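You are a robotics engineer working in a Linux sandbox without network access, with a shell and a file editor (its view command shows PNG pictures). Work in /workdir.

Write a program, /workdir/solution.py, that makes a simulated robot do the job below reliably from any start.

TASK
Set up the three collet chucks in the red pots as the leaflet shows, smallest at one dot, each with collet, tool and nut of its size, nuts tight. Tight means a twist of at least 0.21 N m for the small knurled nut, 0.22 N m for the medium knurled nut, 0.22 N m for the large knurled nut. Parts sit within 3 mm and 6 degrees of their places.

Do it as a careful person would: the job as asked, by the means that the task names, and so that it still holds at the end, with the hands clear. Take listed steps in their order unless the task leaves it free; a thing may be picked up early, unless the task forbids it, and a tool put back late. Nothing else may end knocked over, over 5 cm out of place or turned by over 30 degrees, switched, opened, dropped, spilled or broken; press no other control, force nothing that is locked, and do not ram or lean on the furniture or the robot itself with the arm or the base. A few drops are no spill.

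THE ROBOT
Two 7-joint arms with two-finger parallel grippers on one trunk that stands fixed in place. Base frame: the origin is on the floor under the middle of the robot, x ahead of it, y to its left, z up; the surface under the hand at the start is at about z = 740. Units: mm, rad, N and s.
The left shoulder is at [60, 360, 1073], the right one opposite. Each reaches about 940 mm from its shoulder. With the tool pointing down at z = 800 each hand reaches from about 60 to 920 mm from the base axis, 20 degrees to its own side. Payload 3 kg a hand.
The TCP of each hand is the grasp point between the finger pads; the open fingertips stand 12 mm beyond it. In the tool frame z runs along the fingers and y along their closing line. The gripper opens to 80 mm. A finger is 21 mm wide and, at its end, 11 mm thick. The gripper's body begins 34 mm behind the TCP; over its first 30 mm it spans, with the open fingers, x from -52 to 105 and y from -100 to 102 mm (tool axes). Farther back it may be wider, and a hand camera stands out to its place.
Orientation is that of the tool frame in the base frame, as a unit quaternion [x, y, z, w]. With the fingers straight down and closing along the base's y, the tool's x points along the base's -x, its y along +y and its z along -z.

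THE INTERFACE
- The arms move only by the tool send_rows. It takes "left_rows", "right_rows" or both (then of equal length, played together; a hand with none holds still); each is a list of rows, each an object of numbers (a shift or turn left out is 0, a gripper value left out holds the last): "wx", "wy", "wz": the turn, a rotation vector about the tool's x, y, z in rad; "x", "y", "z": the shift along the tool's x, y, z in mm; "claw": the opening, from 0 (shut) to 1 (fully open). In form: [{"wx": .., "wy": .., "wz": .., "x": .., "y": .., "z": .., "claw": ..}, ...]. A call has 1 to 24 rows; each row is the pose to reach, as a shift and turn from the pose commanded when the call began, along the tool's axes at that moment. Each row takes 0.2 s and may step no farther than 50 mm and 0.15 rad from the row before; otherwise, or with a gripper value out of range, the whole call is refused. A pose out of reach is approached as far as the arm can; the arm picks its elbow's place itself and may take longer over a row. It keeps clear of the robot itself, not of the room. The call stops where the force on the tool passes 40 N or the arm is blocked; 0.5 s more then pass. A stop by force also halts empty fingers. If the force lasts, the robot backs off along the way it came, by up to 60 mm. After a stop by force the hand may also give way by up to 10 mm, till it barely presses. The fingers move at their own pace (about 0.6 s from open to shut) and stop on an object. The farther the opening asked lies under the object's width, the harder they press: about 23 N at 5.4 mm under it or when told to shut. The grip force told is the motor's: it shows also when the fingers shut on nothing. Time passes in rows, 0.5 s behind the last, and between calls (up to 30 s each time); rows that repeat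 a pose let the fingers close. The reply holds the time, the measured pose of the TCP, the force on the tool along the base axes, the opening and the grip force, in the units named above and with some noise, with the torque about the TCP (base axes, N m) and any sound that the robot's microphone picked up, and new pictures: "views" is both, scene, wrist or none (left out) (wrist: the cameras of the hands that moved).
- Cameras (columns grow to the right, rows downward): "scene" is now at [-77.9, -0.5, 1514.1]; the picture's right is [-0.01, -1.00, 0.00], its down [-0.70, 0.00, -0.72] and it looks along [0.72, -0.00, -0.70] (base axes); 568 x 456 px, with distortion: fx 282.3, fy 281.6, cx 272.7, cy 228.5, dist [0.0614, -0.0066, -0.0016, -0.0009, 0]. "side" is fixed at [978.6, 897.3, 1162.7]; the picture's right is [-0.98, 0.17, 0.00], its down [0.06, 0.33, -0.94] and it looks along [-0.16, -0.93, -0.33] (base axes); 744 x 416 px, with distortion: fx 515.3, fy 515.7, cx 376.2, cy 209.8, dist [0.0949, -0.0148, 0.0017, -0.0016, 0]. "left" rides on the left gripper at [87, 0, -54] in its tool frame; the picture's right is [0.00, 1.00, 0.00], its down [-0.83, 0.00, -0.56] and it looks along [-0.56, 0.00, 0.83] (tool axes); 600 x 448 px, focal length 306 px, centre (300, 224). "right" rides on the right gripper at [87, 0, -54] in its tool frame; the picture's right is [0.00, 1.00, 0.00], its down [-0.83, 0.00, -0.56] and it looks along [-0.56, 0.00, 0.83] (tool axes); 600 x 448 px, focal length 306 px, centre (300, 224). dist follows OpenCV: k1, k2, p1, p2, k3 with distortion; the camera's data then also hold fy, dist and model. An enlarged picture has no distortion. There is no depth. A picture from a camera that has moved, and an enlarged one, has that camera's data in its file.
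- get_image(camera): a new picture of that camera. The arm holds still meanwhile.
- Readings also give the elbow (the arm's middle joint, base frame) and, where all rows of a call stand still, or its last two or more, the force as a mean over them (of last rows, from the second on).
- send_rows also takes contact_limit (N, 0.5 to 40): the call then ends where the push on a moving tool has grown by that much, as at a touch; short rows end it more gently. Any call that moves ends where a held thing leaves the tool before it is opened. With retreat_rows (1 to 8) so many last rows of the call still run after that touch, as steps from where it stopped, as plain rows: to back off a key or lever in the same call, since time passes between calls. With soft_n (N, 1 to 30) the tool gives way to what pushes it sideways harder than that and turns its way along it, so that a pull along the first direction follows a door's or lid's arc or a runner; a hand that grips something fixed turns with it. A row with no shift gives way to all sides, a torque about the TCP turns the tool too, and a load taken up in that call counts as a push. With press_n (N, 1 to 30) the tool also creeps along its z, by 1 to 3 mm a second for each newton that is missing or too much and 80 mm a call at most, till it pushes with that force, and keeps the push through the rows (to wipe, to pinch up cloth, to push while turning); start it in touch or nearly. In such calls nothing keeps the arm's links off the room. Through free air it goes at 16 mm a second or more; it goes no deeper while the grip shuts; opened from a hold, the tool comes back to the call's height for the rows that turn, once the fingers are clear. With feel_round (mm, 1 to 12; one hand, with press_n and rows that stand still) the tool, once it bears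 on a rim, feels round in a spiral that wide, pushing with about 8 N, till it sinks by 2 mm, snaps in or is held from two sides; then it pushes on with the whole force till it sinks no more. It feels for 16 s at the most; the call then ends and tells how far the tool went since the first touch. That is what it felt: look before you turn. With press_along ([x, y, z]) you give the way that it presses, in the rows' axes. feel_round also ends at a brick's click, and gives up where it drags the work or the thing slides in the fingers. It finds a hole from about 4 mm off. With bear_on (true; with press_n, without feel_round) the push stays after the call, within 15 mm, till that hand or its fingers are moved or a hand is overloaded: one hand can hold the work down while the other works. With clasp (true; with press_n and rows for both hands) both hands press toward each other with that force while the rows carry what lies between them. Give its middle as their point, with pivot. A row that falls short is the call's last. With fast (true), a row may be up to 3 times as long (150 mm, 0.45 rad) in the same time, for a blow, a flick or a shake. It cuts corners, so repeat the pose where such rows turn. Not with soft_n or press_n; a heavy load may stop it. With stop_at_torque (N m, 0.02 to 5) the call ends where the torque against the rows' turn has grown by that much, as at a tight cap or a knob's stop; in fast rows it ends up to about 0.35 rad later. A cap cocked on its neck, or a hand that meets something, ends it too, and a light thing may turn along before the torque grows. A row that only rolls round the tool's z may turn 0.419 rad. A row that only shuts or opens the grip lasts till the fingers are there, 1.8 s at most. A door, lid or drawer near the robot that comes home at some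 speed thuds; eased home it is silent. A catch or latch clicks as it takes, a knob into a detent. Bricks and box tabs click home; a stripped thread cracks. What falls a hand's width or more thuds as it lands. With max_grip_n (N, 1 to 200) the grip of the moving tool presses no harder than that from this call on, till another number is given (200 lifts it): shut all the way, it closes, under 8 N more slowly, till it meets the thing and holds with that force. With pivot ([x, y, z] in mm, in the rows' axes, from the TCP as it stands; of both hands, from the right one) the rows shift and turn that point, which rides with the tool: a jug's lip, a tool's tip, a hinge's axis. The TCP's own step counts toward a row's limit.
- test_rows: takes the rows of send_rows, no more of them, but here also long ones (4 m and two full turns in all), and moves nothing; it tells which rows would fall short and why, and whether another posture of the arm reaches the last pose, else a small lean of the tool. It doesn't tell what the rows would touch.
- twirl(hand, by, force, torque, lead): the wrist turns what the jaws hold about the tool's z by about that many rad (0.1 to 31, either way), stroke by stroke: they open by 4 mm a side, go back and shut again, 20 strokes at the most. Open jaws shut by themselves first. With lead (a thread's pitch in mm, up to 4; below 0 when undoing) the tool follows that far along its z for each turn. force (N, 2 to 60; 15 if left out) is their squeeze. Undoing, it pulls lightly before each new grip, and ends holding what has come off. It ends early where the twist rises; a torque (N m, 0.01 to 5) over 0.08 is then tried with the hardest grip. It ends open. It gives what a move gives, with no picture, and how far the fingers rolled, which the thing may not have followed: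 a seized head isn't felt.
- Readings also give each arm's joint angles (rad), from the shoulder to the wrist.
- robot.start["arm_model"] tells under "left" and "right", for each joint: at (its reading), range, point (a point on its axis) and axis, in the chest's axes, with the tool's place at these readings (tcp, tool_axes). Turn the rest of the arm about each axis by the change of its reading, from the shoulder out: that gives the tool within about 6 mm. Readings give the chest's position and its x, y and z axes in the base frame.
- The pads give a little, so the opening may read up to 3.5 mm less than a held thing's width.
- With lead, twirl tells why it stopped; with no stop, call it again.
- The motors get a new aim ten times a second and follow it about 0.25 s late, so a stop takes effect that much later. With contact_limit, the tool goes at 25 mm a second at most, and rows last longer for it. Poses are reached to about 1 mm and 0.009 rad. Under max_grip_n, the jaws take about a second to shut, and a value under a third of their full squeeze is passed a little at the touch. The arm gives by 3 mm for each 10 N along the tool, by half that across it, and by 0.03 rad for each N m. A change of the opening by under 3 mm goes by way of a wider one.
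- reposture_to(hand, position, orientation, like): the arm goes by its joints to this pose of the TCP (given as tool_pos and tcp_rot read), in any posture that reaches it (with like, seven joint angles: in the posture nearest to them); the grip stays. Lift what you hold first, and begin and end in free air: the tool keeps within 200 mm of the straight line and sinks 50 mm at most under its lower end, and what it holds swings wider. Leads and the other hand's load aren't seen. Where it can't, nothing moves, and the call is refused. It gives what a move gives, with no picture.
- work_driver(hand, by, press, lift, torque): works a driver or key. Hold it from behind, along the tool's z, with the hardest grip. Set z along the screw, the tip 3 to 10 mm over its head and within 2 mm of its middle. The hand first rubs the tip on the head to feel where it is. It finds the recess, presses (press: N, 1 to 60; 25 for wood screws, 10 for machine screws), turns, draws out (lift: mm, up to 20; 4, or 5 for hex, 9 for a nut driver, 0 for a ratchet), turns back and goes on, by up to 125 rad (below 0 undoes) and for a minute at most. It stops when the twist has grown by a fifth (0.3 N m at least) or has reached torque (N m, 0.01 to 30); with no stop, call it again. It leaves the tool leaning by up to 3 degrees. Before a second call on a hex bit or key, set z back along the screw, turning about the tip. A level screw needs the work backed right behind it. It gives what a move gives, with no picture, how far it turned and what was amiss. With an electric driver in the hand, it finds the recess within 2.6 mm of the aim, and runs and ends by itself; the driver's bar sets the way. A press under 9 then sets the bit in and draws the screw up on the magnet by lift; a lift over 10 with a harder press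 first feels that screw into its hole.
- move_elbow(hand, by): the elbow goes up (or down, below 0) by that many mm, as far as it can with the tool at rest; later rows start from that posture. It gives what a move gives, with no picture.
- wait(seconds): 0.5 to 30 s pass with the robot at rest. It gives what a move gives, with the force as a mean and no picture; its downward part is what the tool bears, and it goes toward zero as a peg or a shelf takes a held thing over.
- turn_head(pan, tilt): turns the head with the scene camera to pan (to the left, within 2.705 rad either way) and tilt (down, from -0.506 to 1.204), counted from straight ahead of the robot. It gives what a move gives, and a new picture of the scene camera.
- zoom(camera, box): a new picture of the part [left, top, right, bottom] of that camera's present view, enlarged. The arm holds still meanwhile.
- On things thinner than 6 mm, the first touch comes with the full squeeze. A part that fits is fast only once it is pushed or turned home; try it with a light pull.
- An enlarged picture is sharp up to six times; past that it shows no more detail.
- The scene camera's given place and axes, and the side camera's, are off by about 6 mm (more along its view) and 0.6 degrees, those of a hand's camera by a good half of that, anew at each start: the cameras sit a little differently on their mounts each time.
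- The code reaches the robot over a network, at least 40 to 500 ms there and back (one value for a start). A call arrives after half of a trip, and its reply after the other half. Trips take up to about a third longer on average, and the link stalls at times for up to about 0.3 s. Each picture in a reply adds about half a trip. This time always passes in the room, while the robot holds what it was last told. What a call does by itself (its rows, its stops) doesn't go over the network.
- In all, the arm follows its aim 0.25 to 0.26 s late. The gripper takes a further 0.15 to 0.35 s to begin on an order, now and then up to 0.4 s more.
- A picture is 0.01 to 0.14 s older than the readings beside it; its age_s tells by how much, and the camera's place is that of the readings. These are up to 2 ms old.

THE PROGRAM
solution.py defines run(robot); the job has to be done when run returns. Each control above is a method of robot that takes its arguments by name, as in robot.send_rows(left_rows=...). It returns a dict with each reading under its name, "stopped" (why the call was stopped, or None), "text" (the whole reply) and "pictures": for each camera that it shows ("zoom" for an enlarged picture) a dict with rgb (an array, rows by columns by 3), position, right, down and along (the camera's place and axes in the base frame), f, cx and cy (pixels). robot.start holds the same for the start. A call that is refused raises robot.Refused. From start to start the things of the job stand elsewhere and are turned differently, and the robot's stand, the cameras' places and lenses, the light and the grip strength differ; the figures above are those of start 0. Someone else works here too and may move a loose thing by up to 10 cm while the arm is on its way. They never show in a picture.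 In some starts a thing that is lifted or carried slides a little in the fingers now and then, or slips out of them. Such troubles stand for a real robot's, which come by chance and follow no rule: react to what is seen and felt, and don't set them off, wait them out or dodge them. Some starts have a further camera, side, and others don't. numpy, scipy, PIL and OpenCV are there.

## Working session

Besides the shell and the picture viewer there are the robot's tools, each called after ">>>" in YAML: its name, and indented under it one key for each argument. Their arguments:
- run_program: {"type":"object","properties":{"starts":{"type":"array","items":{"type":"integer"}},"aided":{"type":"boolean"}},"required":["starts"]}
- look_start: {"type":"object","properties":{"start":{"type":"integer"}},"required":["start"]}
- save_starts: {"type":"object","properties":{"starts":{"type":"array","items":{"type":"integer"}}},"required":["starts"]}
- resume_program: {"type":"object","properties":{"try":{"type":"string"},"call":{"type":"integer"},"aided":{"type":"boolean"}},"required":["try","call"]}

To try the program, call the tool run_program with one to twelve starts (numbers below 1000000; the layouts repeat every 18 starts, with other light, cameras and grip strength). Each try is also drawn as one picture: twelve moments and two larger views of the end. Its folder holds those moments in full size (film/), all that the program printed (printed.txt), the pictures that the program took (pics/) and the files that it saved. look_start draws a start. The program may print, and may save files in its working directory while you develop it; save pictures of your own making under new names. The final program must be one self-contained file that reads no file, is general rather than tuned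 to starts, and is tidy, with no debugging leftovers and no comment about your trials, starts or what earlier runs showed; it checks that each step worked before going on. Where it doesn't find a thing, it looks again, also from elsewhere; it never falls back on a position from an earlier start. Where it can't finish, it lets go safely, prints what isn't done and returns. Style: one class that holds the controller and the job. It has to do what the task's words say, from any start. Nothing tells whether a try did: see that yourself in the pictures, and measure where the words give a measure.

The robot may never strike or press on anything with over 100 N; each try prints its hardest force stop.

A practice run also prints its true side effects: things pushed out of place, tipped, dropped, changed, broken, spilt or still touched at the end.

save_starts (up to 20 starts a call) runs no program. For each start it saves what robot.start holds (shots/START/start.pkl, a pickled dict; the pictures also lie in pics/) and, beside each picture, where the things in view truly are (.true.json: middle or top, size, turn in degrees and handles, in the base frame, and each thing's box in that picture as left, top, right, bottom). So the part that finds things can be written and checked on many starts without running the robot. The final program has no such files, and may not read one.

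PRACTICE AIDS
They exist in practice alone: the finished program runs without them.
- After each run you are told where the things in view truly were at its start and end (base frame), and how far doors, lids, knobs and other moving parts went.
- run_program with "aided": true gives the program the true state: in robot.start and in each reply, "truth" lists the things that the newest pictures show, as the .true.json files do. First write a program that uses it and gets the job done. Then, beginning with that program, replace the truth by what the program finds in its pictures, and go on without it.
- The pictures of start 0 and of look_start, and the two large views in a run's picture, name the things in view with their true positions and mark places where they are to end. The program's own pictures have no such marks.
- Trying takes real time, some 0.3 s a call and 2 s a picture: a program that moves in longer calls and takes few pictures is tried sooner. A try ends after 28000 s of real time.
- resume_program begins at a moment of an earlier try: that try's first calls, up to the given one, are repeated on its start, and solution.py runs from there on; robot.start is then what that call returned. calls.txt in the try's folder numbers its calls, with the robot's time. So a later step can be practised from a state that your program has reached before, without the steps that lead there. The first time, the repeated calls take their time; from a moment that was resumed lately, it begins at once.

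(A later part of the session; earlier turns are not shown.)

```bash
cd /workdir && cat src/d_parts.py
```

```text
    # ---------------------------------------------------------------- finding parts

    @staticmethod
    def cells(points):
        cell = np.round((points[..., :2] - CORNER) / CELL).astype(int)
        return np.clip(cell[..., 1], 0, GRID[0] - 1), np.clip(cell[..., 0], 0, GRID[1] - 1)

    @staticmethod
    def middle(part, pose=None):
        pose = pose or part.pose
        return pose.foot + pose.axis * (np.mean(FLANGE) if part.kind == 'chuck' else part.shape.length / 2)

    @staticmethod
    def lying_tilt(part):
        """The tilt at which a part lies on a level surface."""
        (r, z), tilts = part.shape.skin.T, np.radians(np.arange(70, 90.1, .5))[:, None]
        return tilts[(np.cos(tilts) * (part.shape.length * .45 - z) + np.sin(tilts) * r).max(1).argmin(), 0]

    def rest_pose(self, part, place, height, tilt=0., azimuth=0.):
        """The pose with the part's middle over a place and its lowest point at a height."""
        r, z = part.shape.skin.T
        pose = Record(foot=np.zeros(3), axis=tilted(tilt, azimuth))
        pose.foot = np.r_[place[:2] - self.middle(part, pose)[:2],
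                          TABLE + height - (z * np.cos(tilt) - r * np.sin(tilt)).min()]
        return pose

    def scan(self, views, part, poses, spread, step):
        """Slides each pose over the table to where it meets the most edges; the best come first."""
        steps = np.arange(-spread, spread + .1, step)
        shifts, tried = np.array([(x, y, 0) for x in steps for y in steps]), []
        for pose in poses:
            found, total = self.support(views, lambda view: self.outline(view, part.shape, pose), shifts)
            merit = found - .15 * total
            tried.append(Record(foot=pose.foot + shifts[merit.argmax()], axis=pose.axis, merit=merit.max()))
        return sorted(tried, key=lambda pose: -pose.merit)

    def discount(self, views, part, pose):
        """Marks down the fit of a lying tool whose edges go on beyond its ends, or that floats or is sunk in."""
        found, total = self.support(views, lambda view: self.outline(view, part.shape, pose),
                                    pose.axis * (part.shape.length + 3) * np.array([[-1], [1]]))
        share = np.clip(2 * (1 - (found / (total + 15)).max() / max(pose.match, .01)), 0, 1)
        line = pose.foot + np.linspace(-4, part.shape.length + 4, 40)[:, None] * pose.axis
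        floor = self.heights[self.cells(line)]
        gaps = line[:, 2] - part.shape.radius - TABLE - floor
        if gaps.reshape(2, -1).min(1).max() > 1.2 or np.mean((gaps < -2.5) & (floor == PLATE[2])) > .3:
            share *= .7
        pose.match, pose.merit = pose.match * share, pose.merit - abs(pose.merit) * (1 - share)
        return pose

    def settle(self, stages, part, pose, rests=True):
        """Polishes a pose from coarse views to fine; one that rests leaves its rest only if that fits better."""
        loose, upright, free = np.diag([4, 4, 4, .1, .1, .1]), abs(pose.axis[2]) > .99, pose
        for views in stages:
            pose = self.polish(views, part.shape, pose, loose[[0, 1, 5]], (1.6, 1.))
            free = self.polish(views, part.shape, free, loose, (1.6, 1.))
        if part.kind == 'tool':
            return pose if upright else max((self.discount(stages[-1], part, fit) for fit in (pose, free)),
                                            key=lambda fit: fit.merit)
        moved = np.linalg.norm(free.axis - pose.axis) > .025 or abs(free.foot[2] - pose.foot[2]) > 1.2
        return free if free.match > pose.match + rests * (.04 if upright else .02) and (moved or not rests) else pose

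    def check_ends(self, views, part, pose):
        """Turns the pose of a lying tool end for end if need be: along its shank the shading changes least."""
        changes, counts = np.zeros(2), np.full(2, 1e-6)
        for view in views:
            side = unit(np.cross(pose.axis, view.eye - pose.foot)) * part.shape.radius
            points = (pose.foot + np.linspace(.06, .94, 41)[:, None] * part.shape.length * pose.axis +
                      np.linspace(-.6, .6, 5)[:, None, None] * side)
            shade = np.log(self.sample(view.tone, self.project(view, points))[..., 1] + 10)
            seen = self.in_sight(points + UP * part.shape.radius, view.eye)
            seen = (seen[:, 1:] & seen[:, :-1]).reshape(5, 2, 20)
            changes += (np.minimum(abs(np.diff(shade)), .1).reshape(5, 2, 20) * seen).sum((0, 2))
            counts += seen.sum((0, 2))
        if changes[0] * counts[1] > changes[1] * counts[0]:
            pose.foot, pose.axis = pose.foot + pose.axis * part.shape.length, -pose.axis

    def credible(self, views, part, pose):
        """Whether a fit has edges enough and the colour of its part, not that of the table or a white fixture."""
        points, colours = placed(part.shape.cloud[::3] * (.8, .8, 1), pose), np.zeros((1, 4))
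        for view in views:
            seen = self.sample(np.dstack([view.tone, view.bare]), self.project(view, points)[None])[0]
            colours = np.vstack([colours, seen[self.in_sight(points, view.eye)]])
        red, green, blue, _ = np.median(colours, 0)
        darkest, brightest = TOOL_SHADE[part.size] if part.kind == 'tool' else (0, 255)
        white = green > 100 and red * 1.02 > blue > red * .8 and pose.axis[2] < .8
        return (pose.match > SEEN and pose.merit > LEAST_MERIT[part.kind] and colours[:, 3].mean() < .3 and
                darkest < green < brightest and not white and (red > 1.3 * blue) == (part.kind == 'collet'))

    def floors(self, kind, place):
        """The heights on which a part near a place may rest, the likeliest first."""
        around = place + np.linspace(0, 14, 8)[:, None, None] * heading(YAWS)[:, :2]
        levels, counts = np.unique(self.ground[self.cells(around)], return_counts=True)
        in_rack = kind in RACKS and np.linalg.norm(self.holes[kind] - place, axis=1).min() < 10
        return ([RACKS[kind].floor] if in_rack else []) + list(map(float, levels[np.argsort(-counts)[:2]]))

    def upright_fits(self, stages, part, place):
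        """Poses near a place in which a part stands on either end, or sits in a pot."""
        tilts = (0, np.pi)[:1 + (part.kind in ('collet', 'nut'))]
        in_pot = np.linalg.norm(self.pots - place, axis=1).min() < 12
        heights = SEAT_TOP[part.kind] - part.shape.length + np.array(RISES[part.kind])
        poses = [self.rest_pose(part, place, height, tilt)
                 for height in (heights if in_pot else self.floors(part.kind, place)) for tilt in tilts]
        if not in_pot:
            far = self.scan(stages[0], part, poses, 18, 1.5)[:2]
            poses = far + self.scan(stages[1], part, poses[:len(tilts)], 6, 1)
        poses = self.scan(stages[1], part, poses, 2, .8)[:2]
        return [self.settle(stages[1:], part, pose, not in_pot) for pose in poses]

    def without_plate(self, view):
        """A view with the rim of the pots' plate blanked out, lest it outshine a dark part that lies next to it."""
        u, v = self.local(Record(at=self.pots.mean(0), yaw=self.row))
        beyond = np.float32(np.maximum(abs(u) - PLATE[0] / 2, abs(v) - PLATE[1] / 2))
        top, foot = (cv2.warpPerspective(beyond, self.plane(view, z), view.clear.shape[::-1]) for z in (PLATE[2], 0))
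        return Record(**dict(vars(view), edges=view.edges * ((top < -1.2) | (np.minimum(top, foot) > 1.2))[..., None]))

    def lying_fits(self, stages, parts, place, lengthwise):
        """For each of some parts of one kind, poses near a place in which it lies or leans."""
        kind = parts[0].kind
        model, found = self.parts[kind, round(np.mean([part.size for part in parts]))], [[] for _ in parts]
        azimuths = np.radians(np.arange(0, 360, 4 if kind == 'tool' else 8))
        if lengthwise is not None:
            azimuths = azimuths[abs(wrap(azimuths - lengthwise, np.pi)) < .35]
        views, step = stages[0], 1.8
        if kind == 'tool':
            stages = [list(map(self.without_plate, stage)) for stage in stages]
            views, step = stages[1], 1.2
        for height in self.floors(kind, place)[:2]:
            poses = [self.rest_pose(model, place, height, self.lying_tilt(model) - raised, azimuth)
                     for raised in (0, .25, .5, .75)[:4 if kind == 'chuck' else 2] for azimuth in azimuths]
            rough = [(self.middle(model, pose), np.arccos(pose.axis[2]) - self.lying_tilt(model),
                      np.arctan2(pose.axis[1], pose.axis[0]))
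                     for pose in self.scan(views, model, poses, 18, step)[:4]]
            for middle, tilt, azimuth in rough + [(rough[0][0], -rough[0][1], rough[0][2] + np.pi)]:
                for part, fits in zip(parts, found):
                    pose = self.rest_pose(part, middle, height, tilt + self.lying_tilt(part), azimuth)
                    fits.append(self.settle(stages, part, self.scan(views, part, [pose], 5, 1)[0]))
        return found

    def identify(self, stages, parts, place, lengthwise=None):
        """For each of some parts of one kind, its best pose near a place, if any; lengthwise hints at its azimuth."""
        found = [[pose for pose in self.upright_fits(stages, part, place) if self.credible(stages[0], part, pose)]
                 for part in parts]
        in_hole = np.linalg.norm(np.vstack([self.pots, self.holes['tool']]) - place, axis=1).min() < 10
        standing = lengthwise is None and any(pose.match > PLAIN for poses in found for pose in poses)
        if not standing and not (parts[0].kind == 'tool' and in_hole):
            for part, poses, more in zip(parts, found, self.lying_fits(stages, parts, place, lengthwise)):
                poses += [pose for pose in more if self.credible(stages[0], part, pose)]
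        return [max(poses, key=lambda pose: pose.merit, default=None) for poses in found]

    def find_slots(self, views, part, pose):
        """The azimuth of the slots in the flange of a standing chuck: where their edges show and the rims do not."""
        half, steps = SLOT_HALF_WIDTH, (np.arange(6)[:, None] + .5) / 6
        mouth, arc = np.sqrt(FLANGE_RADIUS ** 2 - half ** 2), np.linspace(-.28, .28, 6)
        corners = np.array([(mouth, -half, 0), (SLOT_FLOOR, -half, 0), (SLOT_FLOOR, half, 0), (mouth, half, 0)])
        lines = [(a + UP * z, b + UP * z) for z in FLANGE for a, b in zip(corners, corners[1:])]
        lines += [(corner + UP * FLANGE[0], corner + UP * FLANGE[1]) for corner in corners[::3]]
        notch = np.vstack([a + (b - a) * steps for a, b in lines]), np.repeat([(b - a) / 6 for a, b in lines], 6, 0)
        rims = (np.vstack([FLANGE_RADIUS * heading(arc) + UP * z for z in np.add(FLANGE, (.6, -.7))]),
                2.7 * np.tile(heading(arc + np.pi / 2), (2, 1)))
        upright = turn(np.cross(UP, pose.axis))

        def found(azimuth, points, tangents):
            def draw(view):
                eye = (view.eye - pose.foot) @ frame
                top = points * (1, 1, 0) + UP * np.maximum(points[:, 2:], FLANGE[1])
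                seen = self.unhidden(part.shape, top, eye) & ((points[:, 2] > FLANGE[1] - 1) | (eye[0] > abs(eye[1])))
                return pose.foot + points[seen] @ frame.T, tangents[seen] @ frame.T

            length = 0
            for frame in (upright @ turn(UP * azimuth), upright @ turn(UP * (azimuth + np.pi))):
                on_edges, total = self.support(views, draw)
                length += on_edges[0] - .15 * total[0]
            return length

        azimuths = np.radians(np.arange(0, 180, 1.5))
        score = np.array([found(azimuth, *notch) - found(azimuth, *rims) for azimuth in azimuths])
        near = azimuths[score.argmax()] + np.radians(np.arange(-3, 3.1, .25))
        return near[np.convolve([found(azimuth, *notch) for azimuth in near], np.hanning(9), 'same').argmax()]

    def snap(self, hand, window=None):
        """A picture from a hand at rest, whole or enlarged, its camera placed by the reading of the TCP."""
        self.call('wait', seconds=.5)
        reply = self.call('zoom', camera=hand, box=window) if window else self.call('get_image', camera=hand)
        picture = dict(reply['pictures']['zoom' if window else hand])
        axes = np.stack([picture[key] for key in ('right', 'down', 'along')], 1)
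        picture['position'] = self.tool(hand)[0] + axes @ (CAMERA_AT @ CAMERA_AXES)
        return picture

    def survey(self):
        """Wide pictures of the table from both hands."""
        views = []
        for hand, side in HANDS.items():
            for x, y, yaw, lean in SURVEY:
                angles = yaw * side, np.radians(lean), 0
                eye = x, y * side, self.survey_height
                self.travel(hand, np.r_[eye - attitude(angles) @ CAMERA_AT, angles], gap=80)
                views.append(self.view(hand, self.snap(hand)))
        self.paint(views)
        return views

    def spot(self, kind, place, height, lengthwise=None):
        part = self.parts[kind, 1]
        return Record(kind=kind, place=place, lengthwise=lengthwise, shape=part.shape,
                      pose=self.rest_pose(part, place, height))

    def pot_spots(self, part):
        """The seats into which a part may have fallen, its own first."""
        return [self.spot(part.kind, self.pots[size], SEAT_TOP[part.kind] - part.shape.length)
                for size in np.roll(range(3), -part.size)]

    def find_spots(self, views):
        """Notes where the colours say that parts may be, the likeliest of each kind first."""
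        free = (cv2.erode(self.bench.astype(np.uint8), np.ones((15, 15), np.uint8)) > 0) & ~self.leaflet
        table = free & (self.ground == 0)
        seeds = [('chuck', self.peaks(self.vote(views, 'dark', 26) * table, 18, .3)),
                 ('chuck', self.peaks(self.vote(views, 'dark', 62) * free * (self.ground != PLATE[2]), 20, .45)),
                 ('collet', self.peaks(self.vote(views, 'gold', 16) * free, 7, .35)),
                 ('tool', self.holes['tool']),
                 ('nut', self.peaks(self.vote(views, 'dark', 14) * table, 13, .5))]
        self.spots = []
        self.chart()
        spots = []
        for kind, places in seeds:
            for place in [] if all(self.parts[kind, size].pose for size in range(3)) else places:
                floor = RACKS[kind].floor if kind in RACKS and self.ground[self.cells(place)] > PLATE[2] else 0
                spot = self.spot(kind, place, floor)
                fits = [(self.scan(views, part, [self.rest_pose(part, place, floor)], 4.5, 1.5)[0], part.shape)
                        for part in self.parts.values() if part.kind == kind]
                spot.pose, spot.shape = max(fits, key=lambda fit: fit[0].merit)
                spots.append(spot)
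        standing = [spot for spot in spots if spot.pose.merit > 0]
        spots = sorted(standing, key=lambda spot: -spot.pose.merit) + [
            spot for spot in spots if all(np.linalg.norm(spot.place - other.place) > 20 for other in standing)]
        self.spots = [spot for spot in spots if not self.explained(spot)]
        self.chart()

    def new_spots(self, views, kind):
        """The places, other than those of known parts, where something has come since the first survey."""
        votes = np.max([self.vote(views, 'new', height) * (abs(self.ground + 8 - height) < 9)
                        for height in (5, 14, 20, 38, 64)], 0) * (self.bench & ~self.leaflet)
        joined = cv2.morphologyEx((votes > .42).astype(np.uint8), cv2.MORPH_CLOSE, np.ones((3, 3), np.uint8))
        count, labels = cv2.connectedComponents(joined)
        weights, spots = np.bincount(labels.ravel(), votes.ravel(), count) * (np.arange(count) > 0), []
        for label in np.argsort(-weights)[:min((weights > 8).sum(), 4)]:
            points = CORNER + CELL * np.argwhere(labels == label)[:, ::-1]
            spread, axes = np.linalg.eigh(np.cov(points.T))
            slender = kind == 'tool' and spread[1] > 5 * spread[0]
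            spots.append(self.spot(kind, points.mean(0), np.median(self.ground[labels == label]),
                                   np.arctan2(axes[1, 1], axes[0, 1]) if slender else None))
        return spots

    def explained(self, spot):
        """Whether a known part stands or lies at a spot, other than a seated one that may carry what is sought."""
        for part in self.parts.values():
            if part.pose and not (part.done and part.kind != spot.kind):
                offset, axis = spot.place - part.pose.foot[:2], part.pose.axis[:2]
                along = np.clip(offset @ axis / max(axis @ axis, 1e-6), 0, part.shape.length)
                if np.linalg.norm(offset - along * axis) < part.shape.radius + 3:
                    return True
        return False

    def vantage(self, spot, slant, hands, unlike, distances=(190., 270.)):
        """A hand and a stance from which its camera sees a spot at a slant.

        It is best far round from the yaws in unlike, and not where the spot was lately looked at from in vain.
        """
        yaw, lean, distance = (a.ravel() for a in np.meshgrid(YAWS, (0, .3, -.25), distances))
        eyes = spot + distance[:, None] * tilted(slant, yaw + np.pi)
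        ring = spot + 12 * heading(YAWS[::3])
        cost = abs(lean) * 2 + (distance - distances[0]) / 60 + sum(1 + np.cos(yaw - other) for other in unlike)
        cost += 6 * (1 - np.array([self.in_sight(ring, eye).mean() for eye in eyes]))
        cost += sum(1.5 * (abs(wrap(yaw - other)) < .5) for place, other in self.looks
                    if np.linalg.norm(place - spot) < 25)
        cost[abs(slant + lean - CAMERA_PITCH + .16) > .32] = np.inf
        angles, choices = np.c_[yaw, lean, 0 * yaw], []
        for hand in hands:
            stances = np.c_[eyes - attitude(angles) @ CAMERA_AT, angles]
            total = cost + self.strain(hand, stances)
            away = abs(stances - self.stance(hand))
            total += away[:, 3] * .5 + np.linalg.norm(away[:, :3], axis=1) / 400 + self.parked(hand)
            total[self.headroom(hand, stances, 80., WIDE) < 0] = np.inf
            choices += [(total[i], hand, stances[i]) for i in np.flatnonzero(np.isfinite(total))]
        for _, hand, stance in sorted(choices, key=lambda choice: choice[0])[:8]:
            if self.reachable(hand, stance):
                return hand, stance
        return None, None

    def look_round(self, spot, extent, slants, count, hands=HANDS, lift=0.):
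        """Up to count shots of a spot from different sides, at the first of some slants that can be had."""
        shots, yaws = [], []
        for slant in slants:
            hand, stance = self.vantage(spot + UP * lift, slant, hands, yaws)
            if hand:
                self.travel(hand, stance, gap=80)
                shots.append(self.shoot(hand, spot, extent))
                yaws.append(stance[3])
            if len(shots) == count:
                break
        if not shots:
            raise Trouble('there is no place to look from')
        self.looks += [(spot, yaw) for yaw in yaws]
        return shots

    def shoot(self, hand, spot, extent):
        """An enlarged picture round a spot, as views from coarse to fine."""
        place, axes = self.tool(hand)
        *across, depth = ((spot - place) @ axes - CAMERA_AT) @ CAMERA_AXES
        pixel = np.array(across) * CAMERA_FOCAL / depth + PICTURE / 2
        half = PICTURE / 2 * np.clip(extent * CAMERA_FOCAL / depth / (PICTURE[1] / 2), 1 / 6, 1)
        pixel = np.clip(pixel, half, PICTURE - half)
        picture = self.snap(hand, [round(v) for v in (*pixel - half, *pixel + half)])
        return [self.view(hand, picture, self.state[f'{hand}_finger_gap'], max(picture['f'] / depth / density, 1))
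                for density in (.8, 1.6, 3.4)]

    def inspect(self, spot, parts, lengthwise=None):
        """Looks closely at a spot from two sides, and gives the shots and the best pose there for each part."""
        self.chart(parts[0] if len(parts) == 1 else None)
        shots = self.look_round(spot, parts[-1].shape.length * .55 + 22, (.7, .25, .45, .9), 2)
        return shots, self.identify(list(zip(*shots)), parts, spot[:2], lengthwise)

    def calibrate(self):
        """Surveys the table, sets the cameras right and finds the fixtures."""
        for hand in HANDS:
            self.follow(hand, self.stance(hand) + RISE * max(PARK[2] - self.stance(hand)[2], 0))
        self.ground, self.spots = np.zeros(GRID, np.float32), []
        self.chart()
        views = self.survey()
        self.match_features(views)
        self.find_pots(views)
        self.refine_mounts(views)
        self.find_fixtures(views)
        self.find_spots(views)
        middle = np.r_[self.pots[1], TABLE + POT_TOP / 2]
        close = [shot[-1] for hand in reversed(HANDS)
                 for shot in self.look_round(middle, 115, (.7, .25) * 3, 4, [hand], POT_TOP / 2 + 15)]
        self.refine_mounts(views + close)
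        self.read_dots(close)
        self.first_survey = [Record(tone=view.tone, plane=self.plane(view, 0)) for view in views]

    def get_bearings(self):
        """Calibrates, from another height again if the fixtures are not made out."""
        for height in SURVEY_HEIGHTS:
            self.survey_height = height
            try:
                return self.calibrate()
            except FAULTS as trouble:
                print(f'{trouble}; looking again from elsewhere')
        raise Trouble('the things on the table were not made out')

    def accept(self, part, pose, shots):
        part.pose, part.first, part.doubtful, pose.slots = pose, part.first or pose, False, None
        views, self.looks = [shot[-1] for shot in shots], []
        if part.kind == 'chuck' and pose.axis[2] > .99:
            pose.slots = self.find_slots(views, part, pose)
        if part.kind == 'tool' and pose.axis[2] < .9:
            self.check_ends(views, part, pose)

    def try_spots(self, kind, spots):
        """Inspects spots until all parts of a kind are known, sharing the sizes out among what is seen."""
        parts = [part for part in self.parts.values() if part.kind == kind and not part.done]
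        known, sightings, worth, shares = [part.pose for part in parts], [], [], []
        for spot in spots:
            if all(part.pose for part in parts) or self.explained(spot):
                continue
            middle = np.r_[spot.place, self.middle(parts[0], spot.pose)[2]]
            try:
                sightings.append(self.inspect(middle, parts, spot.lengthwise))
            except Trouble as trouble:
                print(f'{trouble}; looking at the next place')
                continue
            worth.append([pose.merit if pose and (pose.match > PLAIN or not before) else 0
                          for pose, before in zip(sightings[-1][1], known)])
            shares = [(i, j) for i, j in zip(*linear_sum_assignment(worth, maximize=True)) if worth[i][j] > 0]
            for j, part in enumerate(parts):
                part.pose = next((sightings[i][1][j] for i, share in shares if share == j), known[j])
        for i, j in shares:
            self.accept(parts[j], sightings[i][1][j], sightings[i][0])
        self.spots = [spot for spot in self.spots if spot.kind != kind and not self.explained(spot)]

    def look_again(self, part):
        """Inspects a part where it is thought to be; it is lost if it is not seen there."""
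        shots, (pose,) = self.inspect(self.middle(part), [part])
        if pose:
            self.accept(part, pose, shots)
        else:
            part.pose = None

    def search(self, part):
        """Finds a part and the lost ones of its kind, with a new survey if the noted spots do not hold it."""
        kind = part.kind
        self.try_spots(kind, [spot for spot in self.spots if spot.kind == kind] + self.pot_spots(part)[:1])
        if not part.pose:
            views = self.survey()
            self.mark_changes(views)
            self.find_spots(views)
            noted = [spot for spot in self.spots if spot.kind == kind]
            self.try_spots(kind, self.new_spots(views, kind) + noted + self.pot_spots(part))
```

```bash
cd /workdir && cat src/e_move.py
```

```text
    # ---------------------------------------------------------------- moving

    def call(self, name, **arguments):
        try:
            reply = getattr(self.robot, name)(**arguments)
        except self.robot.Refused as refusal:
            raise Trouble(f'{name} was refused: {refusal}') from refusal
        self.state.update({key: value for key, value in reply.items() if key.startswith(tuple(HANDS))})
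        return reply

    def tool(self, hand):
        """The measured place and axes of a hand's TCP."""
        return (np.array(self.state[f'{hand}_tool_pos'], float),
                Rotation.from_quat(self.state[f'{hand}_tcp_rot']).as_matrix())

    def stance(self, hand):
        """The measured pose as x, y, z, yaw, lean and cant, the yaw counted the way the wrist is wound."""
        place, axes = self.tool(hand)
        yaw, lean, cant = angles_of(axes)
        wound = self.bearing(hand, place) + HANDS[hand] * self.state[f'{hand}_joint angles'][6]
        return np.r_[place, wound + wrap(yaw - wound), lean, cant]

    @staticmethod
    def bearing(hand, places):
        return np.arctan2(places[..., 1] - SHOULDER[1] * HANDS[hand], places[..., 0] - SHOULDER[0])

    def rows(self, hand, stances):
        place, axes = self.tool(hand)
        shifts = (stances[:, :3] - place) @ axes
        turns = Rotation.from_matrix(axes.T @ attitude(stances[:, 3:])).as_rotvec()
        for before, vector in zip(turns, turns[1:]):
            if np.linalg.norm(vector - before) > np.pi:
                vector -= 2 * np.pi * unit(vector)
        return [dict(zip(('x', 'y', 'z', 'wx', 'wy', 'wz'), map(float, row))) for row in np.c_[shifts, turns]]

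    @staticmethod
    def spaced(corners, step, angle):
        """Stances along a line through corners, at most step and angle apart."""
        stances = []
        for a, b in zip(corners, corners[1:]):
            count = max(np.linalg.norm(b[:3] - a[:3]) / step, np.linalg.norm(b[3:] - a[3:]) / angle, 1)
            stances += list(np.linspace(a, b, int(np.ceil(count - 1e-6)) + 1)[1:])
        return np.array(stances)

    def follow(self, hand, *corners, step=42., gap=None, **options):
        """Moves through stances and gives the reason for a stop, if there was one."""
        stances = self.spaced([self.stance(hand), *corners], step, .125)
        for part in np.array_split(stances, np.ceil(len(stances) / 21)):
            lead_in = self.spaced([self.stance(hand), part[0]], step * 1.1, .1)
            if len(lead_in) > 4:
                return 'it fell behind'
            rows = self.rows(hand, np.vstack([lead_in, part[1:]]))
            if gap is not None:
                rows[0]['claw'] = min(gap / 80, 1.)
            stopped = self.call('send_rows', **{f'{hand}_rows': rows}, **options)['stopped']
            if stopped:
                return stopped
        return None

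    def go(self, hand, *corners, **options):
        """Moves through free air."""
        for way in (corners, corners[-1:]):
            stopped = self.follow(hand, *way, **options)
            error = self.stance(hand) - corners[-1]
            if stopped or np.linalg.norm(error[:3]) > 25:
                break
            if np.linalg.norm(error[:3]) < 8 and np.linalg.norm(wrap(error[3:])) < .08:
                return
        raise Trouble(f'the {hand} hand did not get through: {stopped or "out of reach"}')

    def trim(self, hand, stance, tolerance=.3):
        """Takes out what error a move has left."""
        for _ in range(3):
            error = self.stance(hand) - stance
            if np.linalg.norm(error[:2]) < tolerance and np.linalg.norm(error[3:]) < .012:
                break
            self.go(hand, stance)

    def grip(self, hand, gap):
        self.call('send_rows', **{f'{hand}_rows': [{'claw': min(gap / 80, 1.)}]})
        return self.state[f'{hand}_finger_gap']

    def bends(self, hand, start, goal):
        """Corners of the way between two stances, on which the hand is drawn in from far out before it turns."""
        ends = np.array([start, goal])
        beyond = np.linalg.norm(ends[:, :2] - SHOULDER[:2] * (1, HANDS[hand]), axis=1) - TURNING_REACH
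        ends[:, :3] -= heading(self.bearing(hand, ends)) * beyond[:, None]
        return [start, *ends[beyond > 0], goal]

    def route(self, hand, start, goal, load=None):
        """Corners of a way that clears everything between two stances, and loose parts wherever they may be."""
        loose = max([0] + [part.shape.length for part in self.parts.values() if not part.done and part.kind != 'tool'])
        line = np.vstack([start, self.spaced(self.bends(hand, start, goal), 20., .06)])
        needed = line[:, 2] - self.headroom(hand, line, 80., WIDE, load, loose)
        needed[[0, -1]] = np.maximum(needed[[0, -1]], line[[0, -1], 2])
        needed = np.maximum.reduce([needed, np.r_[needed[1:], 0], np.r_[0, needed[:-1]]])
        line[:, 2] = np.minimum(np.maximum.accumulate(needed), np.maximum.accumulate(needed[::-1])[::-1])
        return [*line[:-1:2], line[-1], goal]

    def make_way(self, hand):
        for other in HANDS:
            if other != hand and not self.parked(other):
                self.park(other)

    def travel(self, hand, goal, load=None, **options):
        self.make_way(hand)
        *way, goal = self.route(hand, self.stance(hand), goal, load)
        self.go(hand, *way, **options)
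        self.lift_elbow(hand)
        self.go(hand, goal, **options)

    def lift_elbow(self, hand):
        """Brings the elbow back up where it has drifted aside."""
        sag = self.posture(hand, self.stance(hand)[None]).elbows[0][0, 2] - self.state[f'{hand}_elbow'][2]
        if sag > 12:
            self.call('move_elbow', hand=hand, by=float(sag))

    @staticmethod
    def parking(hand):
        return np.r_[PARK * (1, HANDS[hand], 1), -.6 * HANDS[hand], 0, 0]

    def parked(self, hand):
        return np.linalg.norm(self.stance(hand)[:3] - self.parking(hand)[:3]) < 30

    def park(self, hand):
        self.go(hand, *self.route(hand, self.stance(hand), self.parking(hand)))
        self.lift_elbow(hand)

    def reachable(self, hand, *stances):
        """Whether the arm can get from where it is to each of these stances in turn, over the top."""
        self.make_way(hand)
        corners = [self.stance(hand)]
        for stance in stances:
            height = max(corners[-1][2], stance[2])
            corners += [*self.bends(hand, *(np.r_[end[:2], height, end[3:]] for end in (corners[-1], stance))), stance]
        way = self.spaced(corners, 400., .9)
        return 'fall short' not in self.call('test_rows', **{f'{hand}_rows': self.rows(hand, way[:24])})['text']

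    # ---------------------------------------------------------------- room for the arm

    def chart(self, part=None, counts=(True, True, True)):
        """Draws up the height maps: one of what may hide a part, and one each for the fingers, hand and arm.

        counts tells for which of the three the part itself is in the way. A lost part may stand in any pot.
        """
        def add(heights, things):
            heights = heights.copy()
            for thing in things:
                if thing and thing.pose:
                    points = placed(thing.shape.cloud, thing.pose)
                    np.maximum.at(heights, self.cells(points), (points[:, 2] - TABLE).astype(np.float32))
            return heights

        self.heights = add(self.ground, [other for other in self.parts.values() if other is not part])
        lost = [other for other in self.parts.values()
                if other.first and (other.doubtful or not other.pose) and other.tries < MOST_TRIES]
        rest = add(self.heights, self.spots + [spot for other in lost for spot in self.pot_spots(other)])
        whole = add(rest, [part])
        self.layers, self.widened = [whole if count else rest for count in counts], {}

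    def height_near(self, layer, radius, points):
        if (layer, radius) not in self.widened:
            disc = cv2.getStructuringElement(cv2.MORPH_ELLIPSE, (2 * round(radius / CELL) + 1,) * 2)
            self.widened[layer, radius] = cv2.dilate(self.layers[layer], disc)
        return TABLE + self.widened[layer, radius][self.cells(points)]

    @staticmethod
    def posture(hand, stances):
        """The places and angles of the wrist of an arm that has its elbow up, and where the elbow may sway to."""
        axes, shoulder = attitude(stances[:, 3:]), SHOULDER * (1, HANDS[hand], 1)
        z = axes[..., 2]
        flange = stances[:, :3] - WRIST_BACK * z
        wrist = flange - WRIST_ASIDE * unit((flange - shoulder) * (1, 1, 0))
        for _ in range(3):
            ray = wrist - shoulder
            span, level = np.linalg.norm(ray, axis=1), unit(ray * (1, 1, 0))
            corner = np.arccos(np.clip((span ** 2 + FOREARM ** 2 - UPPER_ARM ** 2) / (2 * span * FOREARM), -1, 1))
            pitch = (np.arcsin(unit(ray)[:, 2]) - corner - FOREARM_KINK)[:, None]
            forearm = level * np.cos(pitch) + UP * np.sin(pitch)
            bend = np.arccos((forearm * z).sum(1))
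            aside = unit(forearm - z * np.cos(bend)[:, None])
            wrist = flange - WRIST_ASIDE * aside
        roll = HANDS[hand] * np.arctan2(-(aside * axes[..., 1]).sum(1), -(aside * axes[..., 0]).sum(1))
        middle = np.mean(ROLL_RANGE)
        ray = unit(wrist - shoulder)
        upward, hub = unit(UP - ray * ray[:, 2:]), wrist - ray * FOREARM * np.cos(corner)[:, None]
        upward = upward * FOREARM * np.sin(corner)[:, None]
        elbows = [hub + upward * np.cos(sway) + np.cross(upward, ray) * np.sin(sway)
                  for sway in (0, -ELBOW_SWAY, ELBOW_SWAY)]
        return Record(wrist=wrist, flange=flange, elbows=elbows, forearm=forearm, bend=bend,
                      roll=middle + wrap(roll - middle), span=np.linalg.norm(wrist - shoulder, axis=1),
                      flipped=((UP * np.cos(pitch) - level * np.sin(pitch)) * z).sum(1) > 0)

    def strain(self, hand, stances):
        """How awkward each stance is for the arm (infinite if out of reach); winds the yaws the wrist's way."""
        arm = self.posture(hand, stances)
        wound = self.bearing(hand, stances) + HANDS[hand] * arm.roll
        stances[:, 3] = wound + wrap(stances[:, 3] - wound)
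        play = np.minimum(arm.roll - ROLL_RANGE[0], ROLL_RANGE[1] - arm.roll)
        strain = ((np.maximum(arm.span - 635, 0) / 36) ** 2 + np.maximum(.6 - play, 0) * 2 +
                  np.maximum(.7 - arm.bend, 0) * 3 + 3 * arm.flipped)
        return np.where((arm.span < 704) & (arm.span > 230) & (play > .12) & (arm.bend > .25), strain, np.inf)

    def headroom(self, hand, stances, gap, margins, load=None, least=0.):
        """How far each stance could sink before the fingers, hand, load or arm come too near anything."""
        gap = np.broadcast_to(gap, len(stances))
        if not 0 < len(stances) <= 200:
            return np.array([room for i in range(0, len(stances), 200)
                             for room in self.headroom(hand, stances[i:i + 200], gap[i:i + 200], margins, load, least)])
        axes, arm = attitude(stances[:, 3:]), self.posture(hand, stances)
        body = self.body if load is None else np.vstack([self.body, load])
        finger = self.finger + gap[:, None, None] * (0, .5, 0)
        joints = [arm.flange + axes[..., 2] * 40, arm.flange - axes[..., 2] * 30, (arm.flange + arm.wrist) / 2,
                  *(arm.wrist - arm.forearm * along for along in range(0, 300, 60))]
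        clouds = [stances[:, None, :3] + points @ axes.transpose(0, 2, 1)
                  for points in (np.hstack([finger, finger * (1, -1, 1)]), body)]
        joints += [(elbow + arm.wrist) / 2 for elbow in arm.elbows]
        housing = arm.wrist + HOUSING_ASIDE * HANDS[hand] * unit(np.cross(axes[..., 2], arm.forearm))
        balls = ((joints, ARM_RADIUS), (arm.elbows, ELBOW_RADIUS),
                 ([housing - arm.forearm * along for along in (0, 50, 100)], HOUSING_RADIUS))
        clouds.append(np.hstack([at[:, None] + radius * self.bowl for places, radius in balls for at in places]))
        return np.min([(cloud[..., 2] - above - np.maximum(self.height_near(layer, aside, cloud), TABLE + least)).min(1)
                       for layer, (cloud, (aside, above)) in enumerate(zip(clouds, margins))], 0)
```

```bash
cd /workdir && cat src/f_plan.py
```

```text
    # ---------------------------------------------------------------- choosing grasps

    def seat(self, part):
        """The pose in which a part is to be let go: on the axis of the part or pot that takes it."""
        place = self.pots[part.size]
        if part.kind != 'chuck':
            below = self.parts['collet' if part.kind == 'tool' else 'chuck', part.size]
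            place = (below.pose.foot + below.pose.axis * below.shape.length)[:2]
        return Record(foot=np.r_[place, TABLE + SEAT_TOP[part.kind] - part.shape.length], axis=UP,
                      slots=self.row + np.pi / 2 if part.kind == 'chuck' else None)

    def options(self, part, pose, leeway=None, keyed=False, dodges=DODGES[:1]):
        """The ways to hold a part at a pose, as lists of (cost, stance, gap), by the hold that they make.

        The hand may stay higher by leeway; without one, by as much as leaves the part between the pads.
        A keyed hold also fixes where the chuck's slots are in the hand.
        """
        tilt, azimuth = np.arccos(np.clip(pose.axis[2], -1, 1)), np.arctan2(pose.axis[1], pose.axis[0])
        if np.sin(tilt) < .12:
            ways = [(i % 12 if keyed else None, yaw + (pose.slots if keyed else 0), np.pi * (tilt > 1), 0, 0)
                    for i, yaw in enumerate(YAWS)]
        else:
            ways = [(None, *way, *dodge) for way in ((azimuth, tilt), (azimuth + np.pi, -tilt)) for dodge in dodges]
        found = {}
        for hand, (number, (height, width, least, most)) in itertools.product(HANDS, enumerate(part.grips)):
            holds = [(slant, key, yaw, wrap(np.radians(slant) + tipped), *dodge) for key, yaw, tipped, *dodge in ways
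                     for slant in range(-175, 181, 5) if least <= abs(slant) <= most]
            holds = [hold for hold in holds if -.9 < hold[3] < 1.25]
            if not holds:
                continue
            yaw, lean, roll, skew = np.array([hold[2:] for hold in holds]).T
            axes = turn(skew[:, None] * UP) @ turn(roll[:, None] * pose.axis) @ attitude(np.c_[yaw, lean, 0 * yaw])
            stances = np.c_[pose.foot + pose.axis * height - PAD_AHEAD * axes[..., 2], angles_of(axes)]
            costs = self.strain(hand, stances) + 2 * abs(lean) + 5 * abs(roll) + 8 * abs(skew) + .4 * number
            gaps = (width + 8 + 24 * abs(np.sin(roll)) + 18 * abs(np.sin(skew))) / np.cos(roll) / np.cos(skew)
            limit = np.full(len(holds), leeway) if leeway else (
                PAD_HALF * np.cos(lean) + FINGER_HALF * abs(np.sin(lean)) - 2.5 if np.sin(tilt) > .5 else
                np.full(len(holds), 2. + 6 * number))
            usable = np.flatnonzero(np.isfinite(costs))
            if len(usable):
                rise = np.maximum(-self.headroom(hand, stances[usable], gaps[usable], CLOSE), 0)
                stances[usable, 2] += rise
                costs[usable] += .2 * rise + 1.2
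                usable = usable[rise <= limit[usable]]
            if len(usable):
                roomy = usable[self.headroom(hand, stances[usable], gaps[usable] + 8, ROOMY) > -.01]
                costs[roomy] -= 1.2
                gaps[roomy] += 8
            for i in usable:
                found.setdefault((hand, number, *holds[i][:2]), []).append((costs[i], stances[i], gaps[i]))
        return found

    def openness(self, height):
        """Maps of the distance from all that is over a height, and of how good a place is for gripping."""
        room = cv2.distanceTransform((self.bench & (self.layers[0] <= height)).astype(np.uint8), cv2.DIST_L2, 5) * CELL
        far = np.maximum(*[np.hypot(*self.local(Record(at=SHOULDER[:2] * (1, side), yaw=0))) for side in (1, -1)])
        return room, np.minimum(room, 110) - .25 * np.maximum(far - 640, 0)

    def clearings(self):
        """Free places on the table, well away from everything and in reach of both arms if possible."""
        room, worth = self.openness(0)
        worth, places = (worth + 100) * (room > 45), []
        for _ in range(3):
            places.append(CORNER + CELL * np.array(cv2.minMaxLoc(worth)[3]))
            worth[np.hypot(*self.local(Record(at=places[-1], yaw=0))) < 110] = 0
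        return places

    def layovers(self, part):
        """Poses on the table from which a part can be gripped anew, each with the ways to put it so and to take it."""
        lying, stops, leans = self.lying_tilt(part), [], (0, -.3, .3) if part.kind == 'nut' else (0, -.3, .3, .45)
        for place in self.clearings():
            rests = [[(lying + extra, azimuth) for extra in leans] for azimuth in YAWS[::2]]
            if part.kind in ('collet', 'nut'):
                rests.append([(0, 0)])
            for rest in rests:
                poses = [self.rest_pose(part, place, 0, *way) for way in rest]
                puts = [(pose, self.options(part, pose, 6.), 4 * abs(way[0] - rest[0][0]))
                        for pose, way in zip(poses, rest)]
                stops.append(Record(puts=puts, takes=self.options(part, poses[0]), onward=np.inf))
        return stops

    @staticmethod
    def cheapest(takes, puts):
        """The least cost of a move by one of some holds to one of some targets."""
        return min((min(way[0] for way in takes[hold]) + min(way[0] for way in ways[hold]) + extra
                    for _, ways, extra in puts for hold in ways if hold in takes), default=np.inf)

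    def plan(self, part, takes=None):
        """The next move of a part: straight to its seat if that is easy, else by way of the table.

        takes is given for a part that is already in the hand. Gives None if there is no such move.
        """
        seat, keyed = self.seat(part), part.kind == 'chuck' and part.pose.slots is not None
        if not takes:
            self.chart(part, (False, True, True))
            takes = self.options(part, part.pose, dodges=DODGES)
            takes.update(self.options(part, part.pose, keyed=True) if keyed else {})
            takes = {hold: [(cost + self.mistrust(part, hold[0], stance), stance, gap) for cost, stance, gap in ways]
                     for hold, ways in takes.items()}
        self.chart(part, (False, False, False))
        finals = [(seat, self.options(part, seat, EARLY[part.kind], seat.slots is not None), 0)]
        if part.kind == 'chuck' and not (keyed and self.at_pot(part)):
            on_keys = Record(foot=seat.foot + UP * KEY_HEIGHT, axis=UP)
            finals.append((on_keys, self.options(part, on_keys, EARLY[part.kind]), MOVE_COST))
        puts = finals
        if self.cheapest(takes, finals) > MOVE_COST + 3:
            stops = self.layovers(part)
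            for _ in range(2):
                for stop in stops:
                    stop.onward = self.cheapest(stop.takes, puts) + MOVE_COST
                puts = finals + [(pose, ways, extra + stop.onward) for stop in stops if np.isfinite(stop.onward)
                                 for pose, ways, extra in stop.puts]
        moves = []
        for target, ways, extra in puts:
            for hold in ways.keys() & takes.keys():
                yaw, idle = self.stance(hold[0])[3], .5 * self.parked(hold[0])
                moves += [Record(part=part, hand=hold[0], key=hold, grip=part.grips[hold[1]], target=target,
                                 take=take, sidle=np.zeros(3), put=put, open=opening, release=release,
                                 cost=first + second + extra + idle + .1 * (abs(take[3] - yaw) + abs(put[3] - take[3])))
                          for first, take, opening in takes[hold] for second, put, release in ways[hold]]
        refused = []
        for move in sorted(moves, key=lambda move: move.cost):
            if len(refused) < 25 and not any(move.hand == other.hand and abs(move.take - other.take).max() < 1 and
                                             abs(move.put - other.put).max() < .3 for other in refused):
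                if self.reachable(move.hand, move.take, move.put + RISE * 50, move.put):
                    return move
                refused.append(move)
        return None

    def pinches(self, part, hand):
        """All ways to pinch a part in a tight place: askew, by its top, or by its ends.

        For its ends the fingers may come down beside it and then sidle up as far as there is room,
        until they have it at the corners of their pads that reach lowest.
        """
        self.chart(part, (False, True, True))
        axis, cloud = part.pose.axis, placed(part.shape.cloud[::5], part.pose)
        ways = np.array(list(itertools.product(YAWS + np.arctan2(axis[1], axis[0]), np.linspace(-.8, 1.15, 14),
                                               (-.3, -.15, 0, .15, .3), (-.4, -.2, 0, .2, .4), range(-18, 19, 6))))
        angles, along, aside, axes = ways[:, :3], ways[:, 3], ways[:, 4], attitude(ways[:, :3])
        skew = np.arcsin(abs(axes[..., 1] @ axis) * .999)
        by_ends = (skew > 1.28) & (along == 0)
        across = np.where(by_ends[:, None], heading(angles[:, 0]), axes[..., 0])
        pads = self.middle(part) + np.outer(along, axis) * part.shape.length + aside[:, None] * across
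        stances = np.c_[pads - PAD_AHEAD * axes[..., 2], angles]
        sidles = -across * (by_ends * (aside + np.clip(15 * angles[:, 1], -4, 4)))[:, None]
        reach = np.max([abs(((part.pose.foot + axis * z - pads) * axes[..., 1]).sum(1)) + r * np.cos(skew)
                        for r, z in part.shape.skin], 0)
        gaps = 6 + 2 * np.minimum(reach, (part.shape.radius + (abs(aside) + 11) * np.sin(skew)) / np.cos(skew))
        costs = (self.strain(hand, stances) + abs(ways[:, 1:]) @ (1, 3, 3, .1) + 4 * np.sin(2 * skew) +
                 np.maximum(aside * angles[:, 1], 0) * by_ends)
        usable = np.flatnonzero(np.isfinite(costs) & (gaps < 80) & (by_ends | (skew < .85) & (abs(aside) < 7)))
        stances[usable, 2] += np.maximum(-self.headroom(hand, stances[usable], gaps[usable], TIGHT), 0)
        found = []
        for i in usable:
            x, y, z = ((cloud - stances[i, :3] - sidles[i]) @ axes[i]).T
            band = abs(x) < PAD_HALF - 2
            caught = band & (abs(z - PAD_AHEAD) < PAD_HALF - 2)
            if caught.any() and z.min() > -30:
                # The pads must meet the part where its sides are steep, or they squeeze it out.
                firmness = min(y[caught].max(), -y[caught].min()) / abs(y[band & (abs(z - z[caught].max()) < 6)]).max()
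                if firmness > .8:
                    found.append(Record(part=part, hand=hand, take=stances[i], sidle=sidles[i], open=gaps[i],
                                        cost=costs[i] + 15 * (1 - firmness) + self.mistrust(part, hand, stances[i])))
        return found

    def nudges(self, part, hand):
        """Ways, drawn by lot, to set the shut fingers down beside a part and push it toward the open."""
        self.chart(part, (False, False, False))
        middle, worth = self.middle(part), self.openness(PLATE[2] + 5)[1]
        level = middle[2] + .3 * (placed(part.shape.cloud, part.pose)[:, 2].max() - middle[2])
        azimuth, along, aside, behind, beyond = self.lots.uniform((0, -.5, -1, 14, 0), (2 * np.pi, .5, 1, 50, 60),
                                                                  (30000, 5)).T[..., None]
        pushes = heading(azimuth[:, 0])
        tips = (middle + along * part.shape.length * part.pose.axis - behind * pushes +
                aside * part.shape.radius * np.cross(UP, pushes))
        gains = worth[self.cells(middle + (beyond + FINGER_HALF) * pushes)] - worth[self.cells(middle)]
        sidles = (behind + beyond) * pushes
        path = tips[:, None] + np.linspace(0, 1, 7)[:, None] * sidles[:, None]
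        strokes = np.flatnonzero((gains > 3) & (self.height_near(0, 10, path).max(1) < level))
        if level > TABLE + 45 or not len(strokes):
            return []
        strokes, angles = np.resize(strokes, 50000), self.lots.uniform((0, -1, -.5), (2 * np.pi, 1.2, .5), (50000, 3))
        axes, sidles = attitude(angles), sidles[strokes]
        tips = np.c_[tips[strokes, :2], level + abs(axes[:, 2, :2]) @ (FINGER_HALF, FINGER[0][0][1])]
        stances = np.c_[tips - FINGER_AHEAD * axes[..., 2], angles]
        costs = self.strain(hand, stances) + (10 + abs(aside[:, 0]) - np.minimum(gains, 60) / 15)[strokes]
        usable, room = np.flatnonzero(np.isfinite(costs))[:20000], np.full(len(costs), 12.)
        for share in (1, .5, .75, .25, 0):
            if not share:
                self.chart(part)
            way = stances[usable] + share * sidles[usable] @ np.eye(3, 6)
            room[usable] = np.minimum(room[usable], self.headroom(hand, way, 0., TIGHT))
            usable = usable[room[usable] > 0]
        return [Record(part=part, hand=hand, take=stances[i] - RISE * room[i], sidle=sidles[i], open=0.,
                       cost=costs[i] - .2 * room[i] + self.mistrust(part, hand, stances[i])) for i in usable]

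    def plan_escape(self, part):
        """A move that only gets a part out into the open, the way up that it is: by a pinch or by a push."""
        moves = [move for find in (self.pinches, self.nudges) for hand in HANDS for move in find(part, hand)]
        moves.sort(key=lambda move: move.cost)
        self.chart(part, (False, False, False))
        middle, spins = self.middle(part), np.repeat(wrap(YAWS[::2]), 3)
        height = middle[2] + TABLE - placed(part.shape.cloud, part.pose)[:, 2].min()
        places, turns = np.c_[np.tile(self.clearings(), (12, 1)), np.full(36, height)], turn(spins[:, None] * UP)
        for move in moves[:20]:
            take, move.release = move.take, move.open + 6
            if not move.open:
                if self.reachable(move.hand, take):
                    return move
                continue
            puts = np.c_[places + turns @ (take[:3] + move.sidle - middle), take[3] + spins, np.tile(take[4:], (36, 1))]
            rise = np.maximum(-self.headroom(move.hand, puts, move.release, CLOSE), 0)
            puts[:, 2] += rise
            costs = self.strain(move.hand, puts) + .3 * abs(spins) + .3 * rise
            best = costs.argmin()
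            if costs[best] < 9 and self.reachable(move.hand, take, puts[best]):
                move.put, move.target = puts[best], Record(foot=places[best] + turns[best] @ (part.pose.foot - middle),
                                                           axis=turns[best] @ part.pose.axis)
                return move
        raise Trouble(f'no way was found to grip the {part.name}')

    @staticmethod
    def mistrust(part, hand, stance):
        """The extra cost of a grasp that is like those which have gone wrong."""
        return sum(.6 + 2 * (np.linalg.norm(stance[3:] - move.take[3:]) < .4)
                   for move in part.failed if move.hand == hand)

    def at_pot(self, part, pose=None):
        return np.linalg.norm(self.middle(part, pose)[:2] - self.pots[part.size]) < 8
```

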